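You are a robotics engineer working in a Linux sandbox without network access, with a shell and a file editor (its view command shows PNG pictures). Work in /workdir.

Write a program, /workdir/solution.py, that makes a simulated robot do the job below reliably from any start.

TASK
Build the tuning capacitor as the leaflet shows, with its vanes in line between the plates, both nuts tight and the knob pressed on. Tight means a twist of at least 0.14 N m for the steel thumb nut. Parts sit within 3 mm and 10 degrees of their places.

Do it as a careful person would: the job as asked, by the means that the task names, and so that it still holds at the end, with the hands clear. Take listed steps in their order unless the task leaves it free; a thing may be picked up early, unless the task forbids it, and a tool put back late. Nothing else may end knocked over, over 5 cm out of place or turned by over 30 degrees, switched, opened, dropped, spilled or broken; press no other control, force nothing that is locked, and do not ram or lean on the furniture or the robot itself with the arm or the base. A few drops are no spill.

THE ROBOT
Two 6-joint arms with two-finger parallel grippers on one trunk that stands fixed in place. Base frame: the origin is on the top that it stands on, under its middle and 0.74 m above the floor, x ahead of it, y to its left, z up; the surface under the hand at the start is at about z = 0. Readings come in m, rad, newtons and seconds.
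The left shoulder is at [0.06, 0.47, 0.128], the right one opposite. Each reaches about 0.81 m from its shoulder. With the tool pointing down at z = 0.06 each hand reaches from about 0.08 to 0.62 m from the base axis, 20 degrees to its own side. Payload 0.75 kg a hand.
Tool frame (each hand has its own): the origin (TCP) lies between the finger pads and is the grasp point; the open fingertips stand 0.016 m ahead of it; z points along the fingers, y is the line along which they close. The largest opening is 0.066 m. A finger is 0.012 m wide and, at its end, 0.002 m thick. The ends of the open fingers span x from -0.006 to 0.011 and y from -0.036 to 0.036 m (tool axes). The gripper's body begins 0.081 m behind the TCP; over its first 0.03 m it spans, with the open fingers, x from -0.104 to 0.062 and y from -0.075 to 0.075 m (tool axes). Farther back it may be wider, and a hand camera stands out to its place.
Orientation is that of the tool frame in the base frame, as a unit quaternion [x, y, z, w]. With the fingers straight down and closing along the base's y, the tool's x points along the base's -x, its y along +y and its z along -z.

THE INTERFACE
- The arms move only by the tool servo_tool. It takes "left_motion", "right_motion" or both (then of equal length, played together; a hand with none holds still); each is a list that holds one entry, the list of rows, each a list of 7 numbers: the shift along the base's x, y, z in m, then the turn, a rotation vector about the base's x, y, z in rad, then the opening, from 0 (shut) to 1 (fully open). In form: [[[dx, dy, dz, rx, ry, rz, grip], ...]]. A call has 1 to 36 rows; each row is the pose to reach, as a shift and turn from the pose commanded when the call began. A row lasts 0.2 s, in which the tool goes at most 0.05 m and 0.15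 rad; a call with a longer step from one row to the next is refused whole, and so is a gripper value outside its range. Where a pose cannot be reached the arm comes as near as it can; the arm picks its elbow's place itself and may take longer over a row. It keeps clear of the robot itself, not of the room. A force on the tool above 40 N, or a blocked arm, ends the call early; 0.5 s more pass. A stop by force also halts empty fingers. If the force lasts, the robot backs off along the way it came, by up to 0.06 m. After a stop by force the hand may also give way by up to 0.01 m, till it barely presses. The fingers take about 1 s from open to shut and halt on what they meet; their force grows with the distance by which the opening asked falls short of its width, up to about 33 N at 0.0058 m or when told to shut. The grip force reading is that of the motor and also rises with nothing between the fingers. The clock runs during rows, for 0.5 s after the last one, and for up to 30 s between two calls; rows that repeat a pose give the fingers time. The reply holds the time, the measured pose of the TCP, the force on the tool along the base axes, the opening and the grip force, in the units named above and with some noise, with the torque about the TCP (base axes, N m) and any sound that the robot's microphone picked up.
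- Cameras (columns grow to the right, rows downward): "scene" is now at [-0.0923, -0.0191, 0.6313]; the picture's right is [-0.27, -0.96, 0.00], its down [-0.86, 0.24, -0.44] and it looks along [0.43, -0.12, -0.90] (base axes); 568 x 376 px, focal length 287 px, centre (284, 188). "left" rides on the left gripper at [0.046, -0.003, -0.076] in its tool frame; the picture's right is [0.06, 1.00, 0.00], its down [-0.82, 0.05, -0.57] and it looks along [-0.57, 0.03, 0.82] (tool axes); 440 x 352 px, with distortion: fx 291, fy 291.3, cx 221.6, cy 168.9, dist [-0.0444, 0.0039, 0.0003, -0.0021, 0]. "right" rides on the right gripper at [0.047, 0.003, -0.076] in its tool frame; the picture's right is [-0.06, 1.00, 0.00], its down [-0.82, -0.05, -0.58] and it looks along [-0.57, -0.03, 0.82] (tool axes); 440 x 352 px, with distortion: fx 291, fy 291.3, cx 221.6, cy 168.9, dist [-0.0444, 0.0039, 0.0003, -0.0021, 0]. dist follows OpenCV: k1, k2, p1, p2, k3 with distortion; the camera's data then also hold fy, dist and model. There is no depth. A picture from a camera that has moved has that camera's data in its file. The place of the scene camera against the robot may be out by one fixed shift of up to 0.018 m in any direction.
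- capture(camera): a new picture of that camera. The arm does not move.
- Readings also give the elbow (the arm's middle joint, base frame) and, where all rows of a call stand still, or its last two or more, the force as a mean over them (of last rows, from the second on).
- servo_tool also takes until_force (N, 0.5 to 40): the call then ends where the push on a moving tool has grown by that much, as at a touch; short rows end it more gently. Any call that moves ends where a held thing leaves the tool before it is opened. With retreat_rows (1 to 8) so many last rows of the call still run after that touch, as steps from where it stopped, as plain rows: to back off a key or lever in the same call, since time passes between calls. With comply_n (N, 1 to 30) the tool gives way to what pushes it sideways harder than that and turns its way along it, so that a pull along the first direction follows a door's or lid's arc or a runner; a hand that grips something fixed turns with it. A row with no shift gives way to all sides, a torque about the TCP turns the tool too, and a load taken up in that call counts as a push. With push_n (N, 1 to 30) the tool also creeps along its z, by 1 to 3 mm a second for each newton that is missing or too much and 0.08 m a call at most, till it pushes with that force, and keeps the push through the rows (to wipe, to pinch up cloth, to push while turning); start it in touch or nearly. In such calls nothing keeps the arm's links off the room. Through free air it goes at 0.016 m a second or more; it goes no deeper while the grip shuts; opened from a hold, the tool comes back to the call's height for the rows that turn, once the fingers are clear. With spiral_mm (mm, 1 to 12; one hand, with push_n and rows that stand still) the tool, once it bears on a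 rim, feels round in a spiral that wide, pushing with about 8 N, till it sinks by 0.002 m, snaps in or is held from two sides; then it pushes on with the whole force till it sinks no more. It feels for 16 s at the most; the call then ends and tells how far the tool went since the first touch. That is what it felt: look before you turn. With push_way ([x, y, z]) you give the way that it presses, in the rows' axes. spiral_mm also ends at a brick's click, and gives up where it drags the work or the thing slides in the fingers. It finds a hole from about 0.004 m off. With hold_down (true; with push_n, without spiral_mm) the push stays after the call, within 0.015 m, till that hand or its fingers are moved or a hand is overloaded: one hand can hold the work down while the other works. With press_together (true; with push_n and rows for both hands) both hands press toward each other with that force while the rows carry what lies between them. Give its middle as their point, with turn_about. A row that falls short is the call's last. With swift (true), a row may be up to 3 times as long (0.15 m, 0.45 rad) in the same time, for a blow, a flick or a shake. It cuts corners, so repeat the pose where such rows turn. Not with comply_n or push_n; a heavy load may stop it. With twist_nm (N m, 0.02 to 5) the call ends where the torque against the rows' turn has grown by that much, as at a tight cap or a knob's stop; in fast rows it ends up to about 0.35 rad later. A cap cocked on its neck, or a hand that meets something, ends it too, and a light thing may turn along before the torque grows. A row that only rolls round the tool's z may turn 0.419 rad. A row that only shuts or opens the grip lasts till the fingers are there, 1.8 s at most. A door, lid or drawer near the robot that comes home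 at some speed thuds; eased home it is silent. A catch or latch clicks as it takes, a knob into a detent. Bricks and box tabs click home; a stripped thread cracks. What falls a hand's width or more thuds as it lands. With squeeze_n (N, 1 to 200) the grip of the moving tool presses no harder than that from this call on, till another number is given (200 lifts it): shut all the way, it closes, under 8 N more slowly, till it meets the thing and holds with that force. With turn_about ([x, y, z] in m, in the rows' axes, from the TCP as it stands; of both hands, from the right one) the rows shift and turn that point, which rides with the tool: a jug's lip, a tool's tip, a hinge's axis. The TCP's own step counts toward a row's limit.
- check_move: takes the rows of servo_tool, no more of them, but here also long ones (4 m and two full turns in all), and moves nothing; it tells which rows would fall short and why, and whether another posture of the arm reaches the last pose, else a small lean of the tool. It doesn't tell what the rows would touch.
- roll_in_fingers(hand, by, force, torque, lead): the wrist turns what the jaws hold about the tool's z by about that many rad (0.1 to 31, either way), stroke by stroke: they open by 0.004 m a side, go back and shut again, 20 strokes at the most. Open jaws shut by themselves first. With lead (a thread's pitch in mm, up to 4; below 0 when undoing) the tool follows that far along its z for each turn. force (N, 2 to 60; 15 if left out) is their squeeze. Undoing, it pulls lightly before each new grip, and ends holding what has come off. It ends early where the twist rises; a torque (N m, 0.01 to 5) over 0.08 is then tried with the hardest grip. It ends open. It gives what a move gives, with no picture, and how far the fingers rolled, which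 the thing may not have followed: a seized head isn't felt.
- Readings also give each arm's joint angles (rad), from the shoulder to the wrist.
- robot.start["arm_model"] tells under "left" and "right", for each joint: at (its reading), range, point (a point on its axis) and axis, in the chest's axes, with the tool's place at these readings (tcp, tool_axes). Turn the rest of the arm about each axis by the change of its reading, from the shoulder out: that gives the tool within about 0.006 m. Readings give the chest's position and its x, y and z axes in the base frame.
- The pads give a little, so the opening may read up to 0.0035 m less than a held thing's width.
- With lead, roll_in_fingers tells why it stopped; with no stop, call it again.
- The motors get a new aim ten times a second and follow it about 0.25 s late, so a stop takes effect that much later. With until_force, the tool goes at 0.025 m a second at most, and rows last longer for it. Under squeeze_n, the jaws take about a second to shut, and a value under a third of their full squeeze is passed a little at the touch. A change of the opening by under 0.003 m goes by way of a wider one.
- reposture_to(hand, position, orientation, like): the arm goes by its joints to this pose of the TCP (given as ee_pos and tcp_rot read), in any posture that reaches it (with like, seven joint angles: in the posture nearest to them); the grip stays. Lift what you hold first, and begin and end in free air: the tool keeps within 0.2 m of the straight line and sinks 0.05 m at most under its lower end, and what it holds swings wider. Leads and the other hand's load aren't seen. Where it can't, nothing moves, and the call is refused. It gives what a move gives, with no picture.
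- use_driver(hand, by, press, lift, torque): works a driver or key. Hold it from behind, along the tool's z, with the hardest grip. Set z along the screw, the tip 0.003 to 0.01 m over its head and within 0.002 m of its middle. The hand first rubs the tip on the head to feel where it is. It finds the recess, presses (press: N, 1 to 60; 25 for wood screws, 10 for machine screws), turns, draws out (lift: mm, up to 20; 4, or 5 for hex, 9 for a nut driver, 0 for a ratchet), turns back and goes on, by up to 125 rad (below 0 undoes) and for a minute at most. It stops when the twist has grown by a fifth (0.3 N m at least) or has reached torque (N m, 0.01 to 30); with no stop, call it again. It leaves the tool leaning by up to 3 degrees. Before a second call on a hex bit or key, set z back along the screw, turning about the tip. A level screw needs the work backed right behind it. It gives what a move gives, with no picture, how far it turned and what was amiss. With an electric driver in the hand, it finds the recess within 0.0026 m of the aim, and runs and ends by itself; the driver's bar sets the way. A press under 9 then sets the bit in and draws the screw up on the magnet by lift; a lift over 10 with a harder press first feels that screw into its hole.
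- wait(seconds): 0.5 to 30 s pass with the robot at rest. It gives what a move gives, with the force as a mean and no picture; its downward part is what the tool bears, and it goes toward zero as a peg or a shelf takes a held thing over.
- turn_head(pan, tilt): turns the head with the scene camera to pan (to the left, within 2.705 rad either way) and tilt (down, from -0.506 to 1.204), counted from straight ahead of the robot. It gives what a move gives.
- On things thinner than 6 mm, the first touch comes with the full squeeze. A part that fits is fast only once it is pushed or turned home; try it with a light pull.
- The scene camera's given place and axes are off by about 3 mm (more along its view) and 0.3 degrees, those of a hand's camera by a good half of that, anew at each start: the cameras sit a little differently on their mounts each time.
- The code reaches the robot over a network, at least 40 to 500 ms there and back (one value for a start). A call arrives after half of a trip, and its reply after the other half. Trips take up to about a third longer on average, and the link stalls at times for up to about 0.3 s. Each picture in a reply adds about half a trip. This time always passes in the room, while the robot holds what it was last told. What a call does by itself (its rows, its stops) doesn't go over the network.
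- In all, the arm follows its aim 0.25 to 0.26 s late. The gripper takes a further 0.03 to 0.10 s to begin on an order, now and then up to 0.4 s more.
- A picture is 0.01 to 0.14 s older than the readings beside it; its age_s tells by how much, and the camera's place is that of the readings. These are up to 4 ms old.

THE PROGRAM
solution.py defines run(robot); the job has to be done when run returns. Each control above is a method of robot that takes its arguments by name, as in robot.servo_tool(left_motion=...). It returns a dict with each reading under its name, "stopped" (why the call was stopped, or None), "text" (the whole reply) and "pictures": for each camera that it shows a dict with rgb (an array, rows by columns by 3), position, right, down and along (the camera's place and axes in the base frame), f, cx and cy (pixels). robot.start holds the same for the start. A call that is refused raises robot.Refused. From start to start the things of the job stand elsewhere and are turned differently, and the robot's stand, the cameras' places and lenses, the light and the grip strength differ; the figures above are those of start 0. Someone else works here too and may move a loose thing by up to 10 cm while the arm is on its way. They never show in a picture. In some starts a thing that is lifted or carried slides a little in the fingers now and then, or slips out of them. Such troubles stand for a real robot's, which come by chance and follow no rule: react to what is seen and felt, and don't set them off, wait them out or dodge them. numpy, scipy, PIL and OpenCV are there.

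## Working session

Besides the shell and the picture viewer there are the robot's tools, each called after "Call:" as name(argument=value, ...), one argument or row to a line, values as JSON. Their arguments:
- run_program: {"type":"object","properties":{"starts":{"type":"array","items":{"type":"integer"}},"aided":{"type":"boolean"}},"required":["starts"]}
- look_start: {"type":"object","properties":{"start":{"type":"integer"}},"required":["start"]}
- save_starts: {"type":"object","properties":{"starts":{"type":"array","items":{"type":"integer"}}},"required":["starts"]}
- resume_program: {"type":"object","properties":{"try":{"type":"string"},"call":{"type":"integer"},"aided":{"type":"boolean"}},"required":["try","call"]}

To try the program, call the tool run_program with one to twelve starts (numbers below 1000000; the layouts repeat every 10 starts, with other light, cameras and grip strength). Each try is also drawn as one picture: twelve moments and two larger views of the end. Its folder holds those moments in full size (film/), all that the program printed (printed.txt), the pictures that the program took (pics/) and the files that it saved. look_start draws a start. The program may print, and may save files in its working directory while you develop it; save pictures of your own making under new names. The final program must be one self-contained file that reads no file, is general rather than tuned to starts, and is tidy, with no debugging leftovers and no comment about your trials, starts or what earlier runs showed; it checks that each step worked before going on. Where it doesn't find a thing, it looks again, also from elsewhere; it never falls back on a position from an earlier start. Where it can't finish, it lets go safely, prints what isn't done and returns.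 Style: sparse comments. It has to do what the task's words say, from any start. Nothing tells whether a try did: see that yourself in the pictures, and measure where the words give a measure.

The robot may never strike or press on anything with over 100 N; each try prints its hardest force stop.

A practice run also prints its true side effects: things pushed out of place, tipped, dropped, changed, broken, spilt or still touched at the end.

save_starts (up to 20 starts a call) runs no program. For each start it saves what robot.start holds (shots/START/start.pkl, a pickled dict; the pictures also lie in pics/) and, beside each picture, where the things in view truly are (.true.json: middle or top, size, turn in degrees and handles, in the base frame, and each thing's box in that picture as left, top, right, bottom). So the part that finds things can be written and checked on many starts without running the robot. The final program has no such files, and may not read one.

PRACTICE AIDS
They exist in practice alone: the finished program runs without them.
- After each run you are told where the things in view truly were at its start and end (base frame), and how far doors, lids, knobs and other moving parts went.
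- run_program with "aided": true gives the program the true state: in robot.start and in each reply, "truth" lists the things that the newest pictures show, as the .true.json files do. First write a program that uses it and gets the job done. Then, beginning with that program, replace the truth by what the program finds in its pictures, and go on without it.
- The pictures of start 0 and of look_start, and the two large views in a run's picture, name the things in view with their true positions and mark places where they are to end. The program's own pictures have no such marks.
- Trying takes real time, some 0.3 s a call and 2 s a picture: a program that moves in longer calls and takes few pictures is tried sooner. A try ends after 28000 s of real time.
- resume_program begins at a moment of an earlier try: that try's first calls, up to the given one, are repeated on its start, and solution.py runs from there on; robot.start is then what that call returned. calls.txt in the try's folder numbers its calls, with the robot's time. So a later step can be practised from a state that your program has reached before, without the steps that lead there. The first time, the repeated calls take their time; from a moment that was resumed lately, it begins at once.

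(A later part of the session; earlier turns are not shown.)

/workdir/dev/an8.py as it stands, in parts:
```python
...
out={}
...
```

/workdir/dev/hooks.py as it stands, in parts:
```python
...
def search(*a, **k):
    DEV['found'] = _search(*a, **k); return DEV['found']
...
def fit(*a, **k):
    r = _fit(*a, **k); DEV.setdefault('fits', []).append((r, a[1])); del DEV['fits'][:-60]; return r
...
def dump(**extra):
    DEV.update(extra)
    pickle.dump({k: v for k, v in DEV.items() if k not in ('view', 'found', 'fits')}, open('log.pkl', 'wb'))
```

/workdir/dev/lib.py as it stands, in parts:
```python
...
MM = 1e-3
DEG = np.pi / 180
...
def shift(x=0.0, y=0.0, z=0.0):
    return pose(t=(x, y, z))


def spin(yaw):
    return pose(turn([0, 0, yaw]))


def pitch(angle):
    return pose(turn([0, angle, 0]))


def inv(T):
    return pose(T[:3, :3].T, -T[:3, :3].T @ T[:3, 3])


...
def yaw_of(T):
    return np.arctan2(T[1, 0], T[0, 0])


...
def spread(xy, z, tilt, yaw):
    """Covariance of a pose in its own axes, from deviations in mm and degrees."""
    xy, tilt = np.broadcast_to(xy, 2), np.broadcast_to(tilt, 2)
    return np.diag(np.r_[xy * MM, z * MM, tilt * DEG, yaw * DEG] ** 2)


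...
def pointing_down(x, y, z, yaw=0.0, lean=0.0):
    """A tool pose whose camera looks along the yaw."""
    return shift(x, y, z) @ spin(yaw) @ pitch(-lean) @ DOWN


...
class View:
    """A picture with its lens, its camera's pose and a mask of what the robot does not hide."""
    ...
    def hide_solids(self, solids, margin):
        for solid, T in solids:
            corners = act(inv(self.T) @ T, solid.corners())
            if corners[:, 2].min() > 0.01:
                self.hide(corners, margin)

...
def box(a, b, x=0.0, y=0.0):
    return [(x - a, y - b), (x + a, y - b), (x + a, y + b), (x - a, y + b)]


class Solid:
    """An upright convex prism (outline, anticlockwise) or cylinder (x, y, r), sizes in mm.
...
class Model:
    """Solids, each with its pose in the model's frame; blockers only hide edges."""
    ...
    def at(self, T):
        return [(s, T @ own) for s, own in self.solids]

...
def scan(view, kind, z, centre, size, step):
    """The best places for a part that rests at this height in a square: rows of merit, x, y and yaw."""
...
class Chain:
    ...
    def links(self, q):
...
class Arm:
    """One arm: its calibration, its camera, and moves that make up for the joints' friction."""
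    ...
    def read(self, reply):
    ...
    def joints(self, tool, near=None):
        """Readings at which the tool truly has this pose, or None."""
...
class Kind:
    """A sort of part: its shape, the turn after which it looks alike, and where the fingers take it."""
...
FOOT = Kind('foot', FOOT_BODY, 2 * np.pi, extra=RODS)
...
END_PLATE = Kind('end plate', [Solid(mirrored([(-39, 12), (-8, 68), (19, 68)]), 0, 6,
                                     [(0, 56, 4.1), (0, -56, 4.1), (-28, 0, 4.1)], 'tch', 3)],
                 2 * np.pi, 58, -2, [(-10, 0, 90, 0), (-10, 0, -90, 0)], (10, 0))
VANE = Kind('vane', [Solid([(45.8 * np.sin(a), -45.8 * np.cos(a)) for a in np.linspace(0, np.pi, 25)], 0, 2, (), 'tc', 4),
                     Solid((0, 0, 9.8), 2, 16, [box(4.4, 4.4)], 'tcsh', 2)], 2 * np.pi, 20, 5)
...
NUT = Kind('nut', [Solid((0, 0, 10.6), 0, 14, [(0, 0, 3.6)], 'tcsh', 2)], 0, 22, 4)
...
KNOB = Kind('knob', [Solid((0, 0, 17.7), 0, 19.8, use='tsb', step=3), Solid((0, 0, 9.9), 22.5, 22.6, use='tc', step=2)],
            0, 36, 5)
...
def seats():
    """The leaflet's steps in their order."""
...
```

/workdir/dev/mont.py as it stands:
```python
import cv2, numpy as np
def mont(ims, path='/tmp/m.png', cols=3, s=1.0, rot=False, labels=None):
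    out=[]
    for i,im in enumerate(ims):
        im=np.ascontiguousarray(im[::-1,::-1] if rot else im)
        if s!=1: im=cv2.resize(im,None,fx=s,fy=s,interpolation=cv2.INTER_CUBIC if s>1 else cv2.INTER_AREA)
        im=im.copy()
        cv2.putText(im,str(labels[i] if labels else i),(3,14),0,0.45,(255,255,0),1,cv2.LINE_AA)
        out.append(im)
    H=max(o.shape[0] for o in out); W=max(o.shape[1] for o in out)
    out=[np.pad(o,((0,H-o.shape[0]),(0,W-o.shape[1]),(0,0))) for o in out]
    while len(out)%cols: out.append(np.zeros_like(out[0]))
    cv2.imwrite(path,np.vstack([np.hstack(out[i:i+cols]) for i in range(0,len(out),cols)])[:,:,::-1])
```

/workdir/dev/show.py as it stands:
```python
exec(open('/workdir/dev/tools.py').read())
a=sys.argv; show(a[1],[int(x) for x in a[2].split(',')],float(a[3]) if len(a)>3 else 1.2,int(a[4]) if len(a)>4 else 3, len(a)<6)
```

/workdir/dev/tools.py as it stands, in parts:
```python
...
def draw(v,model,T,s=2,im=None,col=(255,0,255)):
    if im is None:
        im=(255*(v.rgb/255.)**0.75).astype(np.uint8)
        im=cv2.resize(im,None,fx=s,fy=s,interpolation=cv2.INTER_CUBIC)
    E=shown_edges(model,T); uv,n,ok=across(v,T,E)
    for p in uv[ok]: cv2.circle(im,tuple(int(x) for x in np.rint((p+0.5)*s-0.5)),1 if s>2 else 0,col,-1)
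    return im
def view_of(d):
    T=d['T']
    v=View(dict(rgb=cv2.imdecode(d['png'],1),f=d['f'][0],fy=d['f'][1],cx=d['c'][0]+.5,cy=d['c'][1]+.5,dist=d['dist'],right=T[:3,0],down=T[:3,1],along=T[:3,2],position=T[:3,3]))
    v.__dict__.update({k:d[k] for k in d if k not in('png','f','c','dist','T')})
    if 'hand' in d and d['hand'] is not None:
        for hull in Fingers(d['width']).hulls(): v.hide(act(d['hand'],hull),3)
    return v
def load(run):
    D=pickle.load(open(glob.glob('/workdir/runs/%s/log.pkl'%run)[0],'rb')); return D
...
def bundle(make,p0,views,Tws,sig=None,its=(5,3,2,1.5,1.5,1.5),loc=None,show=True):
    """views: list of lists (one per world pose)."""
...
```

```bash
cd /workdir; cat > /tmp/a.py <<'E'
exec(open('/workdir/dev/tools.py').read())
import json
st=pickle.load(open('shots/0/start.pkl','rb'))
class R: start=st
a=Arm(R(),'right')
for z in (0.02,0.04,0.06,0.1,0.14,0.168,0.2,0.25):
    row=[]
    for r in (0.12,0.15,0.17,0.2,0.23,0.26,0.3):
        q=a.joints(pointing_down(0.06,-0.47+r,z,np.pi/2))
        row.append(np.nan if q is None else a.chain.links(q)[2][2][1]+0.47)
    print(z,np.array(row)*1e3)
q=a.joints(pointing_down(.23,-.38,.25,.5)); print('park',q,a.chain.links(q)[2][2])
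for n in range(10):
    for t in json.load(open('shots/%d/pics/000_scene.true.json'%n))['things']:
        if 'leaf' in t['name'] or 'instr' in t['name']: print(n,t)
print({t['name'] for n in range(10) for c in ('scene','left','right') for t in json.load(open('shots/%d/pics/000_%s.true.json'%(n,c)))['things']})
D=load('011_start9')
for r in D['raw']:
    if 'heard' in r['r']: print(r['call'],r['r']['heard'])
print(D['raw'][-1]['r'].keys())
E
python3 /tmp/a.py; grep -n 'STEP 19' -A45 runs/011_start9/printed.txt | cut -c1-190 | grep -v ' cal v'; for s in 0 1 2 3 4 5 6 7 8 9; do grep ' cal v' runs/011_start$s/printed.txt | awk '{print $5,$6}' | sort | awk '{a[NR]=$2; if($1=="False")f++} END{print NR, f+0, a[f+1], a[int(NR*.1)+f], a[int(NR/2)]}'; done
```

```text
0.02 [-108.4   -67.27  -42.94  -10.06   19.48   46.54   79.83]
0.04 [-130.43  -89.19  -64.14  -29.75    1.48   30.21   65.62]
0.06 [-147.01 -106.76  -81.68  -46.63  -14.35   15.6    52.69]
0.1 [-167.92 -131.04 -107.04  -72.38  -39.47   -8.26   31.02]
0.14 [-177.59 -144.25 -121.91  -88.76  -56.42  -25.07   15.14]
0.168 [-179.84 -148.66 -127.46  -95.58  -63.97  -32.92    7.46]
0.2 [-179.02 -149.9  -129.89  -99.42  -68.77  -38.24    2.03]
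0.25 [-171.99 -145.33 -126.81  -98.24  -69.01  -39.39    0.47]
park [ 0.49 -0.55  2.   -0.    1.69 -0.01] [-0.03 -0.52  0.42]
8 {'name': 'capacitor leaflet', 'centre': [0.505, -0.091, 0.133], 'size': [0.42, 0.193, 0.265], 'yaw': -93.0, 'tilt': 0, 'foot_top_z': [0.0, 0.265], 'box': [152, 0, 309, 128]}
{'capacitor leaflet', 'grey work board', 'steel thumb nut', 'tuning knob', 'folded blue t-shirt', 'capacitor foot', 'square shaft', 'orange t-shirt', 'fixed plate', 'green t-shirt', 'copper vane', 'white end plate', 'brass sleeve'}
1085 snap
1091 pop
1146 snap
dict_keys(['stopped', 't', 'left_ee_pos', 'left_tcp_rot', 'left_wrist_force', 'left_mean force', 'left_torque', 'left_grip_width', 'left_gripper_force', 'left_joint angles', 'left_elbow', 'right_ee_pos', 'right_tcp_rot', 'right_wrist_force', 'right_mean force', 'right_torque', 'right_grip_width', 'right_gripper_force', 'right_joint angles', 'right_elbow', "right joints allow a turn about the tool's z of", 'chest position', 'chest axes', 'head pan, tilt'])
693:[1048 1682s] STEP 19 knob
694-[1048 1682s] CHECKPOINT 1048
695-[1052 1689s]   approach v241 right [  89.52 -117.95    9.07] ('knob', np.float32(0.87), array([  90.6 , -118.61,    8.27]), 0)
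696-[1056 1696s]   refine v242 0.98 n58 [  90.93 -118.73    7.57] by [ 0.33 -0.12 -0.7   1.06  1.43  0.  ]
697-[1058 1699s]   refine v243 0.79 n80 [  91.3  -118.75    7.59] by [ 0.37 -0.01  0.02 -0.01 -0.64 -0.  ]
698-[1059 1702s]    settle n=0 miss 0.53 dz 0.5
699-[1060 1704s]    settle n=0 miss 0.51 dz 0.3
700-[1061 1705s]    jaws 33.6 force 32.9
701-[1062 1705s]   held v244 0.72 w33.6 at [ 2.17 -0.03 21.42] by [-0.46 -0.03 -0.08  0.8  -5.98  0.01] in foot [-95.63 -55.16  -0.94]
702-[1073 1716s]   held v245 0.94 w32.9 at [ 2.16 -0.03 21.39] by [-0.01  0.   -0.04  0.71 -3.34  0.01] in foot [-28.63  26.54 144.81]
704-[1075 1719s]   held v246 0.90 w32.9 at [ 2.17 -0.06 21.34] by [ 0.01 -0.03 -0.05  1.14 -1.7   0.01] in foot [-18.    -0.4  133.01]
706-[1075 1719s]   hover right end 109.0 yaw 0 q [1.3  0.23 1.49 0.01 1.42 1.28]
707-[1079 1727s]    settle n=4 miss 0.28 dz -0.4
708-[1080 1728s]    move z 149.1 miss [ 0.12 -0.63  1.57  3.43 -0.35  1.46] F [1.1 2.1 5. ]
709-[1081 1728s]   held v247 0.92 w32.9 at [ 2.15 -0.08 21.3 ] by [-0.02 -0.02 -0.04  1.16 -1.88  0.01] in foot [-17.11  -0.71 118.75]
710-[1082 1731s]    move z 140.1 miss [ 0.32 -0.03  1.1   1.61 -2.17 -1.93] F [1.1 1.2 6.5]
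711-[1083 1731s]   held v248 0.93 w32.9 at [ 2.14 -0.09 21.27] by [-0.01 -0.01 -0.03  0.57 -1.51  0.  ] in foot [-16.74  -0.24 109.99]
712-[1084 1734s]    move z 137.4 miss [ 0.45 -0.04  2.41  2.11 -4.15 -4.29] F [1.5 1.8 8.6]
713-[1085 1736s] !! servo_tool None ['heard: snap']
714-[1085 1736s]    move z 136.3 miss [ 0.73 -0.56  4.33  7.38 -0.72 -3.78] F [-0.9 -1.   8.8]
715-[1086 1739s]    move z 136.2 miss [ 1.02 -0.4   7.23  9.76 -6.18  0.88] F [ 1.5  0.3 14.2]
716-[1087 1741s]    move z 136.0 miss [ 1.04 -0.54 10.   13.   -7.18  0.71] F [ 2.7  0.8 18.7]
717-[1088 1744s]    move z 135.7 miss [ 1.11 -0.32 12.76 19.86 -6.33  3.59] F [ 0.6 -3.1 17.5]
718-[1089 1744s]   held v249 0.86 w33.4 at [ 2.12  0.05 21.21] by [-0.02  0.14 -0.06  2.59 -2.58  0.03] in foot [-15.79  -0.09 105.85]
719-[1090 1746s]    move z 137.4 miss [ 1.14  0.09  1.6   8.49 -6.31  2.83] F [ -1.7 -11.4  -6.2]
720-the knob does not go home
721-[1091 1748s] !! servo_tool None ['heard: pop']
722-[1092 1748s]   held v250 0.87 w32.0 at [ 2.23 -0.02 21.12] by [ 0.12 -0.08 -0.09  0.31 -1.95 -0.01] in foot [-15.62   0.78 144.6 ]
723-[1094 1755s]    settle n=0 miss 1.06 dz -0.4
724-[1095 1757s]    move z 29.2 miss [ 1.14  1.11  0.5  -3.59  1.44 -1.25] F [0.4 1.8 5.7]
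725-[1096 1759s]    jaws 45.3 force 0.2
727-[1100 1765s]   INSPECT v251 0.14 n80 None
729-[1103 1770s]   INSPECT v252 0.11 n80 None
731-[1106 1777s]   INSPECT v253 0.16 n80 None
733-[1109 1783s]   INSPECT v254 0.13 n80 None
734-[1111 1789s] survey knob(91,-117,1.00)
735-[1115 1796s]   approach v256 right [  91.56 -117.76    9.08] ('knob', np.float32(0.87), array([  90.8 , -117.25,    8.3 ]), 0)
736-[1119 1804s]   refine v257 0.91 n58 [  91.38 -117.43    7.68] by [ 0.57 -0.18 -0.61  1.17  2.09 -0.  ]
737-[1121 1807s]   refine v258 0.86 n80 [  91.75 -117.45    7.7 ] by [ 0.37 -0.02  0.01 -0.32 -0.87 -0.  ]
738-[1123 1812s]    settle n=1 miss 0.45 dz -0.3
94 10 0.58 0.69 0.83
96 12 0.60 0.78 0.87
101 13 0.67 0.82 0.88
157 58 0.48 0.79 0.80
61 0 0.82 0.86 0.90
108 28 0.64 0.80 0.86
83 3 0.47 0.82 0.89
112 29 0.69 0.84 0.87
90 0 0.73 0.79 0.88
101 10 0.54 0.72 0.85
```

```bash
cd /workdir; cat > /tmp/a.py <<'E'
exec(open('/workdir/dev/tools.py').read())
ims=[]
for n in (0,3,6,8):
    D=load('011_start%d'%n)
    d=[v for v in D['views'] if v['side']=='scene'][1]
    ims.append(cv2.resize(cv2.imdecode(d['png'],1),None,fx=1.3,fy=1.3,interpolation=cv2.INTER_CUBIC))
cv2.imwrite('/tmp/m.png',np.vstack([np.hstack(ims[:2]),np.hstack(ims[2:])])[...,::-1])
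E
python3 /tmp/a.py; grep -l leaflet shots/*/pics/*.true.json | head -30
```

```text
shots/8/pics/000_left.true.json
shots/8/pics/000_right.true.json
shots/8/pics/000_scene.true.json
```

View /tmp/m.png

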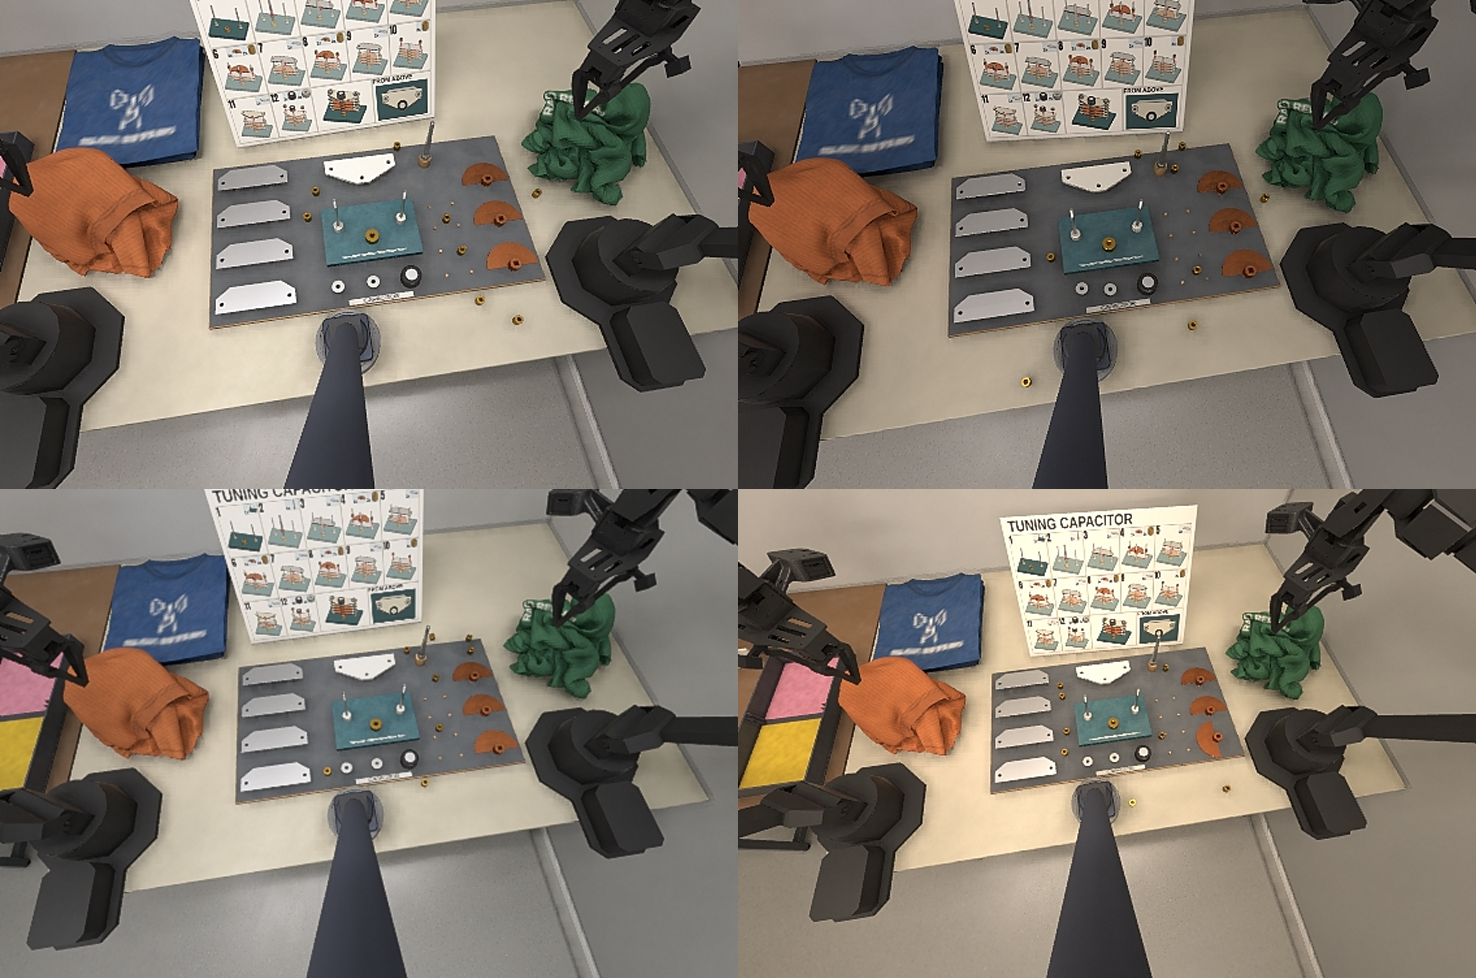

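```bash
cd /workdir; cat > /tmp/a.py <<'E'
exec(open('/workdir/dev/tools.py').read())
import time
def make(L=297,W=420,tilt=26.8,z=0):
    return Model([(Solid(box(L/2,W/2,L/2),-1,0,use='tc',step=10), shift(z=z*MM)@pitch(-(90-tilt)*DEG))])
def plan(n):
    D=load('011_start%d'%n); st=pickle.loads(D['states'][min(D['states'])]); v=view_of([v for v in D['views'] if v['side']=='scene'][1]); v.T=st['planT']; return v,st
V=[plan(n) for n in range(10)]
pickle.dump([(v.rgb,v.f,v.c,v.dist,v.T,st['foot'],st['board']) for v,st in V],open('/tmp/plans.pkl','wb'))
LEAF=Kind('leaflet',make().solids,2*np.pi)
ims=[]; Ts=[]
for n,(v,st) in enumerate(V):
    t=time.time()
    rows=scan(v,LEAF,0,np.array([0.5,-0.06]),0.3,5*MM)
    fs=[fit(v,LEAF.model,inv(v.T)@shift(x,y,0)@spin(yaw),spread(8,2,1,3),reaches=(4,3,2,1.5)) for _,x,y,yaw in rows]
    f=max(fs,key=lambda f:f.score); T=v.T@f.T; Ts.append(shift(T[0,3],T[1,3])@spin(yaw_of(T)))
    print(n,rows[0],rows[1][0],[round(float(f.score),2) for f in fs],T[:3,3]*1e3,yaw_of(T)/DEG,time.time()-t,'board',st['board'][:2,3]*1e3,yaw_of(st['board'])/DEG,'foot',st['foot'][:2,3]*1e3)
    ims.append(draw(v,LEAF.model,f.T,1,col=(255,0,0))[:200,60:400])
cv2.imwrite('/tmp/m.png',np.vstack([np.hstack(ims[k:k+4]) for k in (0,4,6)])[...,::-1])
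M,_=bundle(make,dict(L=297,W=420,tilt=26.8,z=0),[[v] for v,_ in V],Ts,dict(L=20,W=2,tilt=5,z=2))
E
python3 /tmp/a.py
```

```text
0 [0.54 0.54 0.08 3.08] 0.5235133767127991 [0.53, 0.75, 0.63] [349.52  39.98  -0.03] -178.06608807159438 0.279064416885376 board [221.71 -69.36] -0.4913464994349089 foot [196.53 -68.09]
1 [ 0.52  0.42 -0.02  0.03] 0.4702896773815155 [1.0, 0.68, 0.65] [423.58 -27.07   1.03] 2.1358027648472975 0.28246188163757324 board [221.7  -64.23] -0.026166825843960094 foot [196.49 -64.61]
2 [ 0.6   0.46 -0.11  6.19] 0.5128847360610962 [0.71, 0.63, 0.61] [ 458.93 -104.77    0.02] -7.481668527029885 0.276508092880249 board [221.8  -69.74] -0.34781953806483434 foot [196.31 -68.46]
3 [0.55 0.55 0.02 3.05] 0.5457355976104736 [0.71, 0.79, 0.47] [539.93 -29.99  -0.01] 174.82769246749098 0.27988672256469727 board [220.69 -66.05] -0.6020672895921493 foot [195.26 -64.65]
4 [ 0.52  0.42 -0.06  0.  ] 0.5143588185310364 [0.98, 0.49, 0.47] [421.14 -49.35  -0.16] -2.554292607085118 0.2849693298339844 board [211.3  -63.61] -0.11110356145542637 foot [186.1 -63.1]
5 [ 0.61  0.46 -0.11  0.03] 0.5344991683959961 [0.76, 0.59, 0.56] [ 461.96 -114.6     4.93] 2.0399750188906456 0.28489160537719727 board [220.53 -61.74] 0.11095235930378615 foot [195.45 -61.04]
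6 [ 0.51  0.46 -0.01  0.  ] 0.5053672194480896 [1.0, 0.6, 0.61] [458.84 -14.73   1.27] 1.1586374059699112 0.292616605758667 board [222.64 -64.34] -0.24770519108749744 foot [197.63 -63.94]
7 [0.49 0.35 0.04 3.14] 0.48344752192497253 [0.43, 0.99, 0.37] [433.85 -79.97   1.44] -3.920325209487201 0.2919731140136719 board [221.56 -63.68] -0.34231831838273097 foot [196.12 -63.55]
8 [ 0.65  0.42 -0.09  0.  ] 0.4972856938838959 [0.69, 0.4, 0.44] [418.64 -90.53   0.8 ] -0.5585179094429898 0.31280040740966797 board [216.7  -63.34] 0.0921224717255825 foot [191.38 -62.11]
9 [ 0.63  0.46 -0.06  6.22] 0.5241854786872864 [0.88, 0.68, 0.63] [453.62 -55.7    4.66] -0.8703017766603081 0.25622129440307617 board [210.93 -63.35] -0.16343112418828606 foot [185.58 -62.84]Traceback (most recent call last):
  File "/tmp/a.py", line 19, in <module>
    M,_=bundle(make,dict(L=297,W=420,tilt=26.8,z=0),[[v] for v,_ in V],Ts,dict(L=20,W=2,tilt=5,z=2))
        ~~~~~~^^^^^^^^^^^^^^^^^^^^^^^^^^^^^^^^^^^^^^^^^^^^^^^^^^^^^^^^^^^^^^^^^^^^^^^^^^^^^^^^^^^^^^
  File "<string>", line 52, in bundle
ValueError: Integers to negative integer powers are not allowed.
```

View /tmp/m.png

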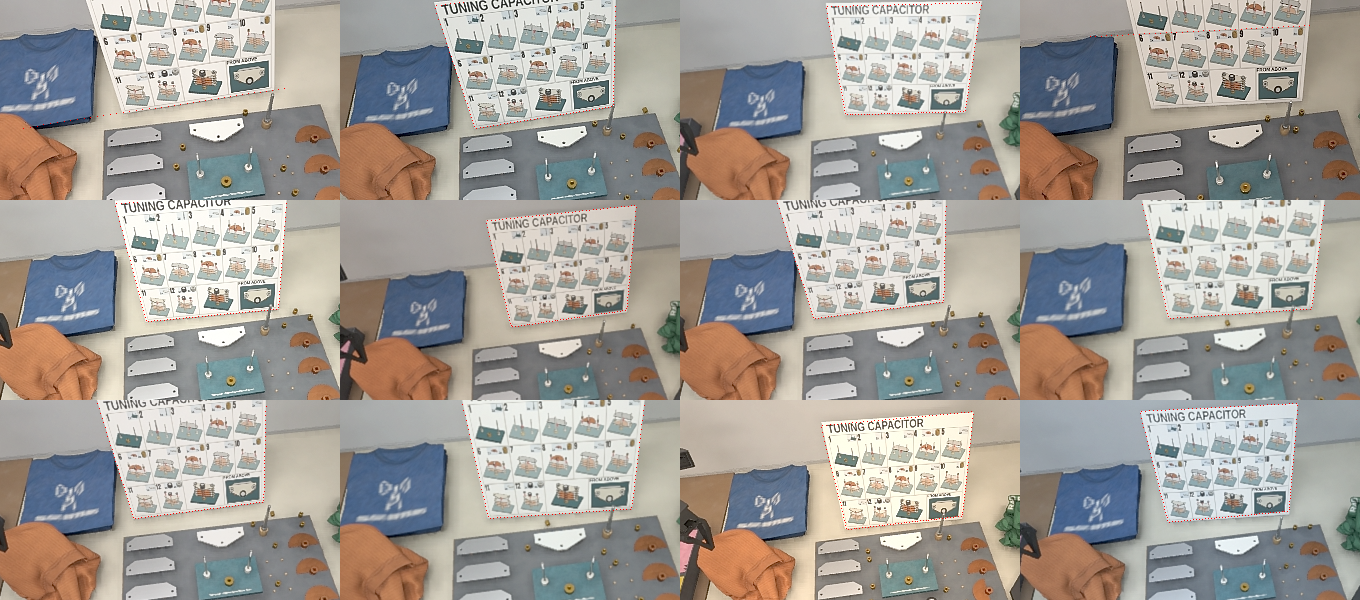

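```bash
cd /workdir; cat > /tmp/a.py <<'E'
exec(open('/workdir/dev/tools.py').read())
def make(L=285,W=420,tilt=26.8,z=0):
    return Model([(Solid(box(L/2,W/2,L/2),-1,0,use='tc',step=10.0), shift(z=z*MM)@pitch(-(90-tilt)*DEG))])
def pv(r):
    rgb,f,c,dist,T=r[:5]
    return View(dict(rgb=rgb,f=f[0],fy=f[1],cx=c[0]+.5,cy=c[1]+.5,dist=dist,right=T[:3,0],down=T[:3,1],along=T[:3,2],position=T[:3,3]))
P=pickle.load(open('/tmp/plans.pkl','rb'))
S={1:(423.6,-27,2.1),2:(459,-105,-5),4:(421,-49,-2.5),5:(462,-114,2),6:(459,-15,1.2),7:(434,-80,-3.9),8:(418.6,-90.5,-2),9:(453.6,-55.7,-1)}
M,_=bundle(make,dict(L=293,W=420,tilt=26.8,z=0),[[pv(P[n])] for n in S],[shift(x*MM,y*MM)@spin(a*DEG) for x,y,a in S.values()],dict(L=20.,W=2.,tilt=5.,z=2.),its=(6,5,4,3,2,1.5,1.5))
# vanes
for n in (0,1,2,9):
    D=load('011_start%d'%n); calls=sorted(D['states']); out=[]
    for d in D['views']:
        F=[f for f in d['fits'] if f['label']=='foot' and f['score']>.6]
        if not F or d['tag'] not in ('nut','knob','end plate'): continue
        v=view_of(d); Tf=F[-1]['T']; se=seats()
        H=[f for f in d['fits'] if f['label']=='held']
        K={'nut':NUT,'knob':KNOB,'end plate':END_PLATE}[d['tag']]
        if H: v.hide_solids(K.model.at(v.T@H[-1]['T']),3)
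        B=shift(-.017,0,0)
        solids=[s for x in se if x.kind is VANE for s in x.kind.model.at(inv(B)@x.T)[:1]]
        block=[s for x in se[:17] if x.kind is not VANE for s in x.kind.model.at(inv(B)@x.T)]+[s for x in se if x.kind is VANE for s in x.kind.model.at(inv(B)@x.T)[1:]]
        best=max((fit(v,Model(solids,[(s,spin(-a*DEG)@T) for s,T in block]),Tf@B@spin(a*DEG),spread(.3,.5,.2,3),reaches=(3,2,1.5)) for a in range(-12,13,4)),key=lambda f:f.score*f.count/(f.count+10))
        if best.count>12 and best.score>.5: out.append('%s%d:%.1f(%.2f,%d)'%(d['tag'][0],d['id'],yaw_of(inv(Tf)@best.T)/DEG,best.score,best.count))
    print(n,*out)
E
python3 /tmp/a.py
```

```text
L=292.34(1.27) W=420.00(1.76) tilt=29.77(0.26) z=-0.02(1.93)
scores [0.98 0.89 0.99 0.76 0.99 0.99 0.69 0.68]
poses [array([418.37, -27.28,   7.62,   8.25,   3.53,  50.04]), array([ 451.2 , -102.07,    8.03,    7.13,   -1.29, -126.67]), array([415.99, -48.79,   6.05,   4.17,   2.74, -34.22]), array([ 457.51, -112.97,    6.54,    3.28,   -1.57,   17.3 ]), array([455.19, -14.93,   5.43,   3.59,   1.04,  19.36]), array([429.46, -79.44,   6.84,   5.64,   1.35, -63.06]), array([411.04, -86.67,   7.06,   2.4 ,  -4.64, -27.02]), array([447.94, -55.77,   8.3 ,   6.09,  -0.93, -32.31])]
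local rms [0.   0.   0.   0.33 0.28 0.  ]
0 n217:0.2(0.97,25) n224:0.5(0.94,53) n232:-0.1(0.89,46) n244:0.3(0.95,13) k249:-0.2(0.97,20) k250:0.1(0.78,40) k254:-3.8(0.98,61)
1 n222:0.1(0.99,26) n223:0.0(0.83,27) n240:-0.3(1.00,47) n241:-0.7(0.79,25) k261:-5.3(1.00,61)
2 n223:1.4(0.95,40) n224:1.4(0.88,25) n234:0.9(0.95,20) n239:0.9(0.95,43) n240:0.9(0.78,18) n252:1.3(1.00,54) k257:1.4(0.95,22) k258:2.1(0.98,44) k262:1.5(1.00,62)
9 n213:0.1(0.81,27) n214:-0.8(0.80,20) n224:-1.3(0.91,32) n229:-0.4(0.98,43) n230:-0.0(0.82,26) n240:-1.2(0.88,47) k245:-1.2(1.00,21) k246:-1.4(0.96,44) k251:-5.3(1.00,56) k252:-5.1(1.00,64) k253:-5.2(0.97,35) k254:-5.3(1.00,63) k260:-5.4(0.96,23) k261:-5.4(0.97,43) k265:-5.4(0.99,61)
```

```bash
cd /workdir; cat > /tmp/a.py <<'E'
exec(open('/workdir/dev/tools.py').read())
for n in (0,1,2,9):
    D=load('011_start%d'%n); st=pickle.loads(D['states'][max(D['states'])]); out=[]
    for d in D['views']:
        if d['tag']!='knob' or d['side']=='scene': continue
        v=view_of(d); se=seats()
        H=[f for f in d['fits'] if f['label']=='held']
        if H: v.hide_solids(KNOB.model.at(v.T@H[-1]['T']),3)
        Tf=inv(v.T)@st['foot']
        F=search(v,Model(FOOT.standing.solids+[s for x in se[16:17] for s in x.kind.model.at(x.T)],[s for x in se[:16] for s in x.kind.model.at(x.T)]),Tf,spread(1.5,1,.3,1),5)
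        Tf=F.T
        B=shift(-.017,0,0)
        solids=[s for x in se if x.kind is VANE for s in x.kind.model.at(inv(B)@x.T)[:1]]
        block=[s for x in se[:17] if x.kind is not VANE for s in x.kind.model.at(inv(B)@x.T)]+[s for x in se if x.kind is VANE for s in x.kind.model.at(inv(B)@x.T)[1:]]
        best=max((fit(v,Model(solids,[(s,spin(-a*DEG)@T) for s,T in block]),Tf@B@spin(a*DEG),spread(.3,.5,.2,3),reaches=(3,2,1.5)) for a in range(-12,13,4)),key=lambda f:f.score*f.count/(f.count+10))
        out.append('%d:%.1f(%.2f,%d|%.2f,%d)'%(d['id'],yaw_of(inv(Tf)@best.T)/DEG,best.score,best.count,F.score,F.count))
    print(n,*out)
E
python3 /tmp/a.py; python3 dev/show.py 011_start9 246,248,249,250,264,265 1.15 3
```

```text
0 245:-0.0(0.86,62|0.74,233) 246:-8.0(0.49,7|0.74,123) 247:3.1(0.91,15|0.75,68) 248:-12.0(0.00,0|0.82,36) 249:-0.4(0.97,20|0.77,130) 250:-0.1(0.64,37|0.85,125) 251:-0.4(0.81,43|0.79,123) 252:-0.0(0.87,48|0.78,115) 253:-3.7(0.88,47|0.73,113) 254:-3.9(0.98,61|0.53,263)
1 252:-0.1(1.00,62|0.85,222) 253:-0.2(1.00,8|0.80,126) 254:0.3(0.83,18|0.88,70) 255:-12.0(0.00,0|0.95,38) 256:-0.6(0.90,20|0.86,141) 257:-0.3(0.87,40|0.89,125) 258:-0.1(0.81,43|0.88,122) 259:-0.3(0.83,48|0.86,124) 260:-4.7(0.96,46|0.82,112) 261:-4.4(1.00,61|0.52,265)
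2 253:1.9(0.96,62|0.88,223) 254:-3.2(0.89,9|0.80,122) 255:3.7(1.00,17|0.88,68) 256:-12.0(0.00,0|0.99,37) 257:3.1(1.00,21|0.88,141) 258:1.2(0.84,43|0.93,124) 259:2.1(0.98,45|0.84,109) 260:1.2(0.96,48|0.88,110) 261:1.6(0.96,49|0.89,105) 262:2.1(0.95,61|0.60,263)
9 241:-0.2(0.98,62|0.86,231) 242:-12.0(0.00,0|0.77,127) 243:2.3(1.00,15|0.85,71) 244:-12.0(0.00,0|0.94,37) 245:-0.2(1.00,21|0.87,139) 246:-0.3(0.95,42|0.91,128) 247:-0.3(0.99,47|0.83,119) 248:-0.3(0.92,48|0.91,117) 249:-2.1(0.98,47|0.90,112) 250:-4.0(0.80,35|0.90,129) 251:-4.2(0.96,56|0.74,219) 252:-4.0(1.00,63|0.73,265) 253:-4.4(0.97,35|0.76,201) 254:-4.4(1.00,63|0.62,262) 256:-4.1(1.00,63|0.84,228) 257:-12.0(0.50,6|0.78,134) 258:-1.5(0.98,18|0.81,79) 259:-12.0(0.00,0|0.92,37) 260:-4.7(0.79,24|0.88,144) 261:-4.3(0.86,37|0.91,128) 262:-4.3(0.95,43|0.86,120) 263:-4.4(0.97,44|0.86,113) 264:-4.3(0.98,47|0.86,112) 265:-4.5(0.99,61|0.65,260)
```

View /tmp/m.png

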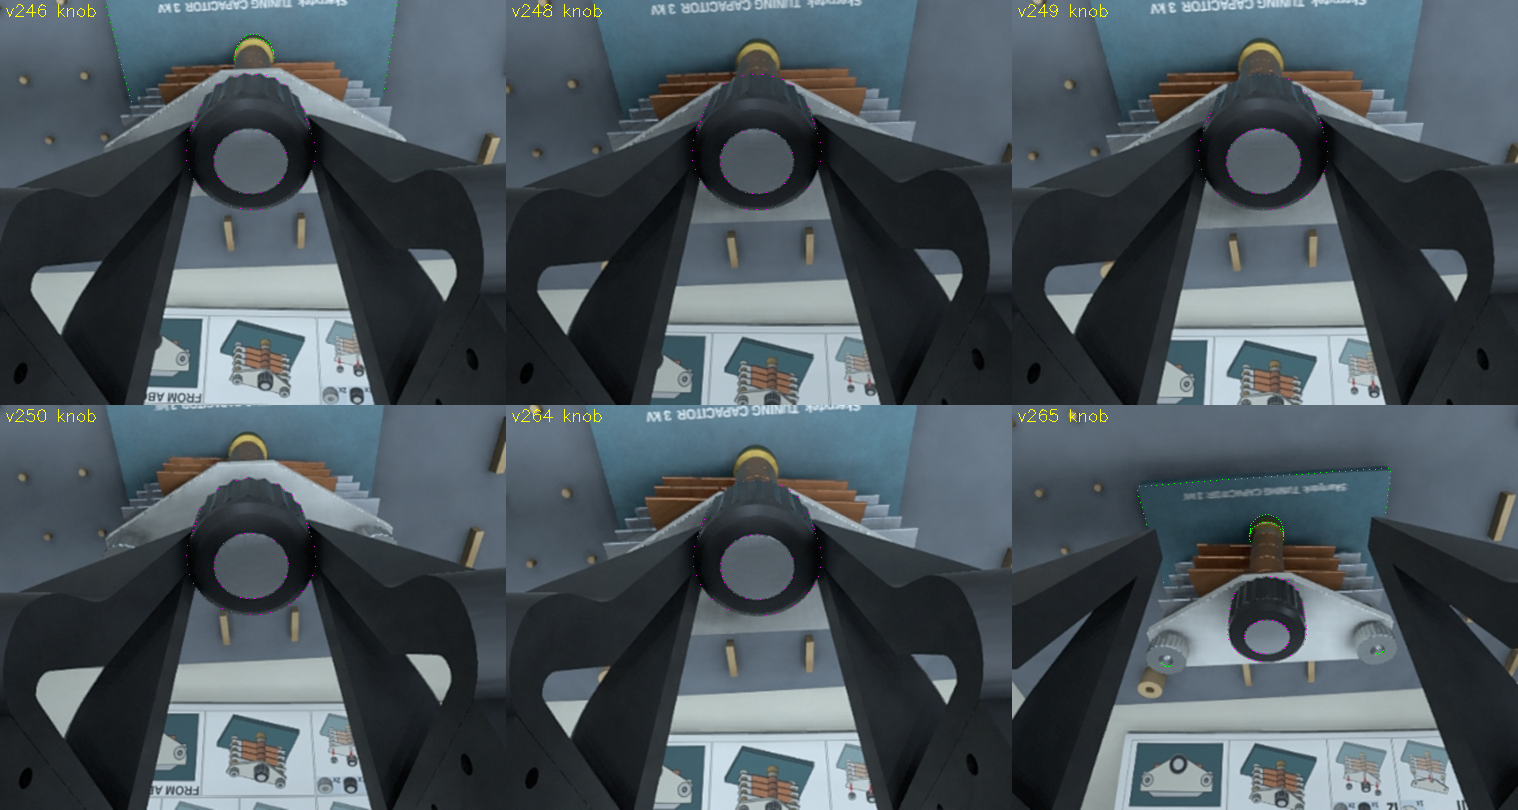

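```bash
cd /workdir; grep -n 'STEP 1 ' -A32 runs/011_start4/printed.txt | cut -c1-200 | grep -v 'move z\|settle'; grep -n 'STEP 5 ' -A12 runs/011_start4/printed.txt | cut -c1-200; python3 - <<'E'
exec(open('/workdir/dev/tools.py').read())
D=load('011_start4'); print([(d['id'],d['side'],d['tag']) for d in D['views'][24:44]])
E
```

```text
45:[70 147s] STEP 1 plate
46-[70 147s] CHECKPOINT 70
47-[75 156s]   approach v23 left [ 88.11 145.41  19.06] ('plate', np.float32(1.0), array([ 89.34, 145.63,  18.4 ]), 0)
48-[79 161s]   refine v24 0.91 n140 [ 89.33 146.46  17.83] by [-0.02  0.82 -0.57  2.12  1.1   0.35]
49-[81 163s]   refine v25 0.97 n140 [ 89.41 146.27  17.89] by [ 0.09 -0.18  0.06  1.65  0.31  0.18]
52-[84 168s]    jaws 41.8 force 33.1
53-[85 168s]   held v26 0.93 w41.8 at [-33.64  -6.23  16.69] by [ 0.17  0.27 -0.03 -0.54 -1.56 -3.14] in foot [-97.86 209.13   8.86]
54-the plate slipped out of the fingers
55-[87 172s]    jaws 49.3 force 0.0
56-[92 181s]   cal v27 True 0.97 n250 cost 3.8 top moved [-0.02  0.27 -0.01]
57-[92 181s]   INSPECT v27 0.37 n89 None
58-[95 186s]   cal v28 True 0.96 n296 cost 0.5 top moved [ 0.11  0.04 -0.01]
59-[95 186s]   INSPECT v28 0.37 n94 None
60-[98 192s]   cal v29 True 0.91 n284 cost 0.4 top moved [ 0.03 -0.03  0.08]
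61-[98 192s]   INSPECT v29 0.38 n86 None
62-[101 196s]   cal v30 True 0.96 n279 cost 0.3 top moved [-0.05 -0.01  0.01]
63-[101 196s]   INSPECT v30 0.43 n80 None
64-[103 201s] survey plate(183,145,1.00) plate(247,144,1.00) plate(327,144,1.00) end plate(325,-63,1.00) vane(85,-301,0.96) vane(173,-301,0.94) vane(260,-301,0.91) knob(90,-118,0.98) sleeve(389,-306,0
65-[107 230s]   approach v32 left [327.5  144.03  19.02] ('plate', np.float32(1.0), array([330.  , 144.68,  18.4 ]), 0)
66-[111 234s]   refine v33 0.96 n140 [329.2  144.81  18.05] by [-0.79  0.14 -0.35  0.7   1.95  1.48]
67-[113 236s]   refine v34 0.98 n140 [329.21 144.96  18.21] by [0.   0.15 0.16 0.68 0.45 0.74]
70-[117 242s]    jaws 42.0 force 33.5
71-[118 242s]   held v35 0.92 w42.0 at [-34.26  -6.05  15.72] by [ -0.17   0.45   0.09   0.61  -1.86 -11.58] in foot [141.95 208.31   9.18]
72-[129 251s]   held v36 0.78 w42.0 at [-34.15  -6.08  15.79] by [ 0.11 -0.03  0.06  0.35  0.43  2.52] in foot [ 37.61  10.49 150.25]
73-[129 251s]   cal v36 True 0.89 n157 cost 1.0 top moved [ 0.05 -0.07  0.03]
74-[131 254s]   held v37 0.79 w42.0 at [-34.3   -6.    15.88] by [-0.16  0.08  0.09 -0.21  0.28 -0.62] in foot [ 11.11   0.89 125.82]
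75-[131 254s]   cal v37 True 0.87 n96 cost 0.2 top moved [ 0.04 -0.03  0.07]
76-[131 254s]   hover left end 30.2 yaw -91 q [ 1.25  0.51  1.1   0.09  1.43 -0.29]
190:[296 461s] STEP 5 plate
191-[296 461s] CHECKPOINT 296
192-[301 473s]   approach v86 left [183.32 145.68  18.83] ('plate', np.float32(1.0), array([183.7 , 146.5 ,  19.08]), -26)
193-[305 478s]   refine v87 0.99 n79 [183.1  146.5   18.03] by [-0.54 -0.26 -1.05  3.15  0.48 -0.73]
194-[307 479s]   refine v88 0.95 n73 [183.05 146.64  18.11] by [-0.11  0.1   0.08  0.21  0.21 -0.07]
195-[308 482s]    settle n=0 miss 0.69 dz -0.0
196-[309 483s]    settle n=0 miss 0.89 dz 0.1
197-[310 485s]    jaws 41.6 force 33.3
198-[311 485s]   held v89 0.88 w41.6 at [38.7  -6.17 13.16] by [0.52 0.33 0.12 0.73 2.33 6.05] in foot [ -3.   210.16   9.14]
199-[312 487s]   RELAY left plate lean 0
200-there is no room to set the plate down
201-[314 489s]   held v90 0.76 w41.6 at [36.78 -6.22 14.51] by [-1.92 -0.04  1.35 -0.12 11.26  2.44] in foot [ -2.81 207.36 146.86]
202-[317 495s]    settle n=1 miss 1.18 dz -0.4
[(24, 'left', 'plate'), (25, 'left', 'plate'), (26, 'left', 'plate'), (27, 'right', 'plate'), (28, 'right', 'plate'), (29, 'right', 'plate'), (30, 'right', 'plate'), (31, 'scene', 'plate'), (32, 'left', 'plate'), (33, 'left', 'plate'), (34, 'left', 'plate'), (35, 'left', 'plate'), (36, 'left', 'plate'), (37, 'left', 'plate'), (38, 'left', 'plate'), (39, 'left', 'plate'), (40, 'left', 'plate'), (41, 'left', 'plate'), (42, 'left', 'plate'), (43, 'left', 'plate')]
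```

```bash
cd /workdir; python3 dev/show.py 011_start4 31,86,87,89 1.3 2
```

```text
(no output)
```

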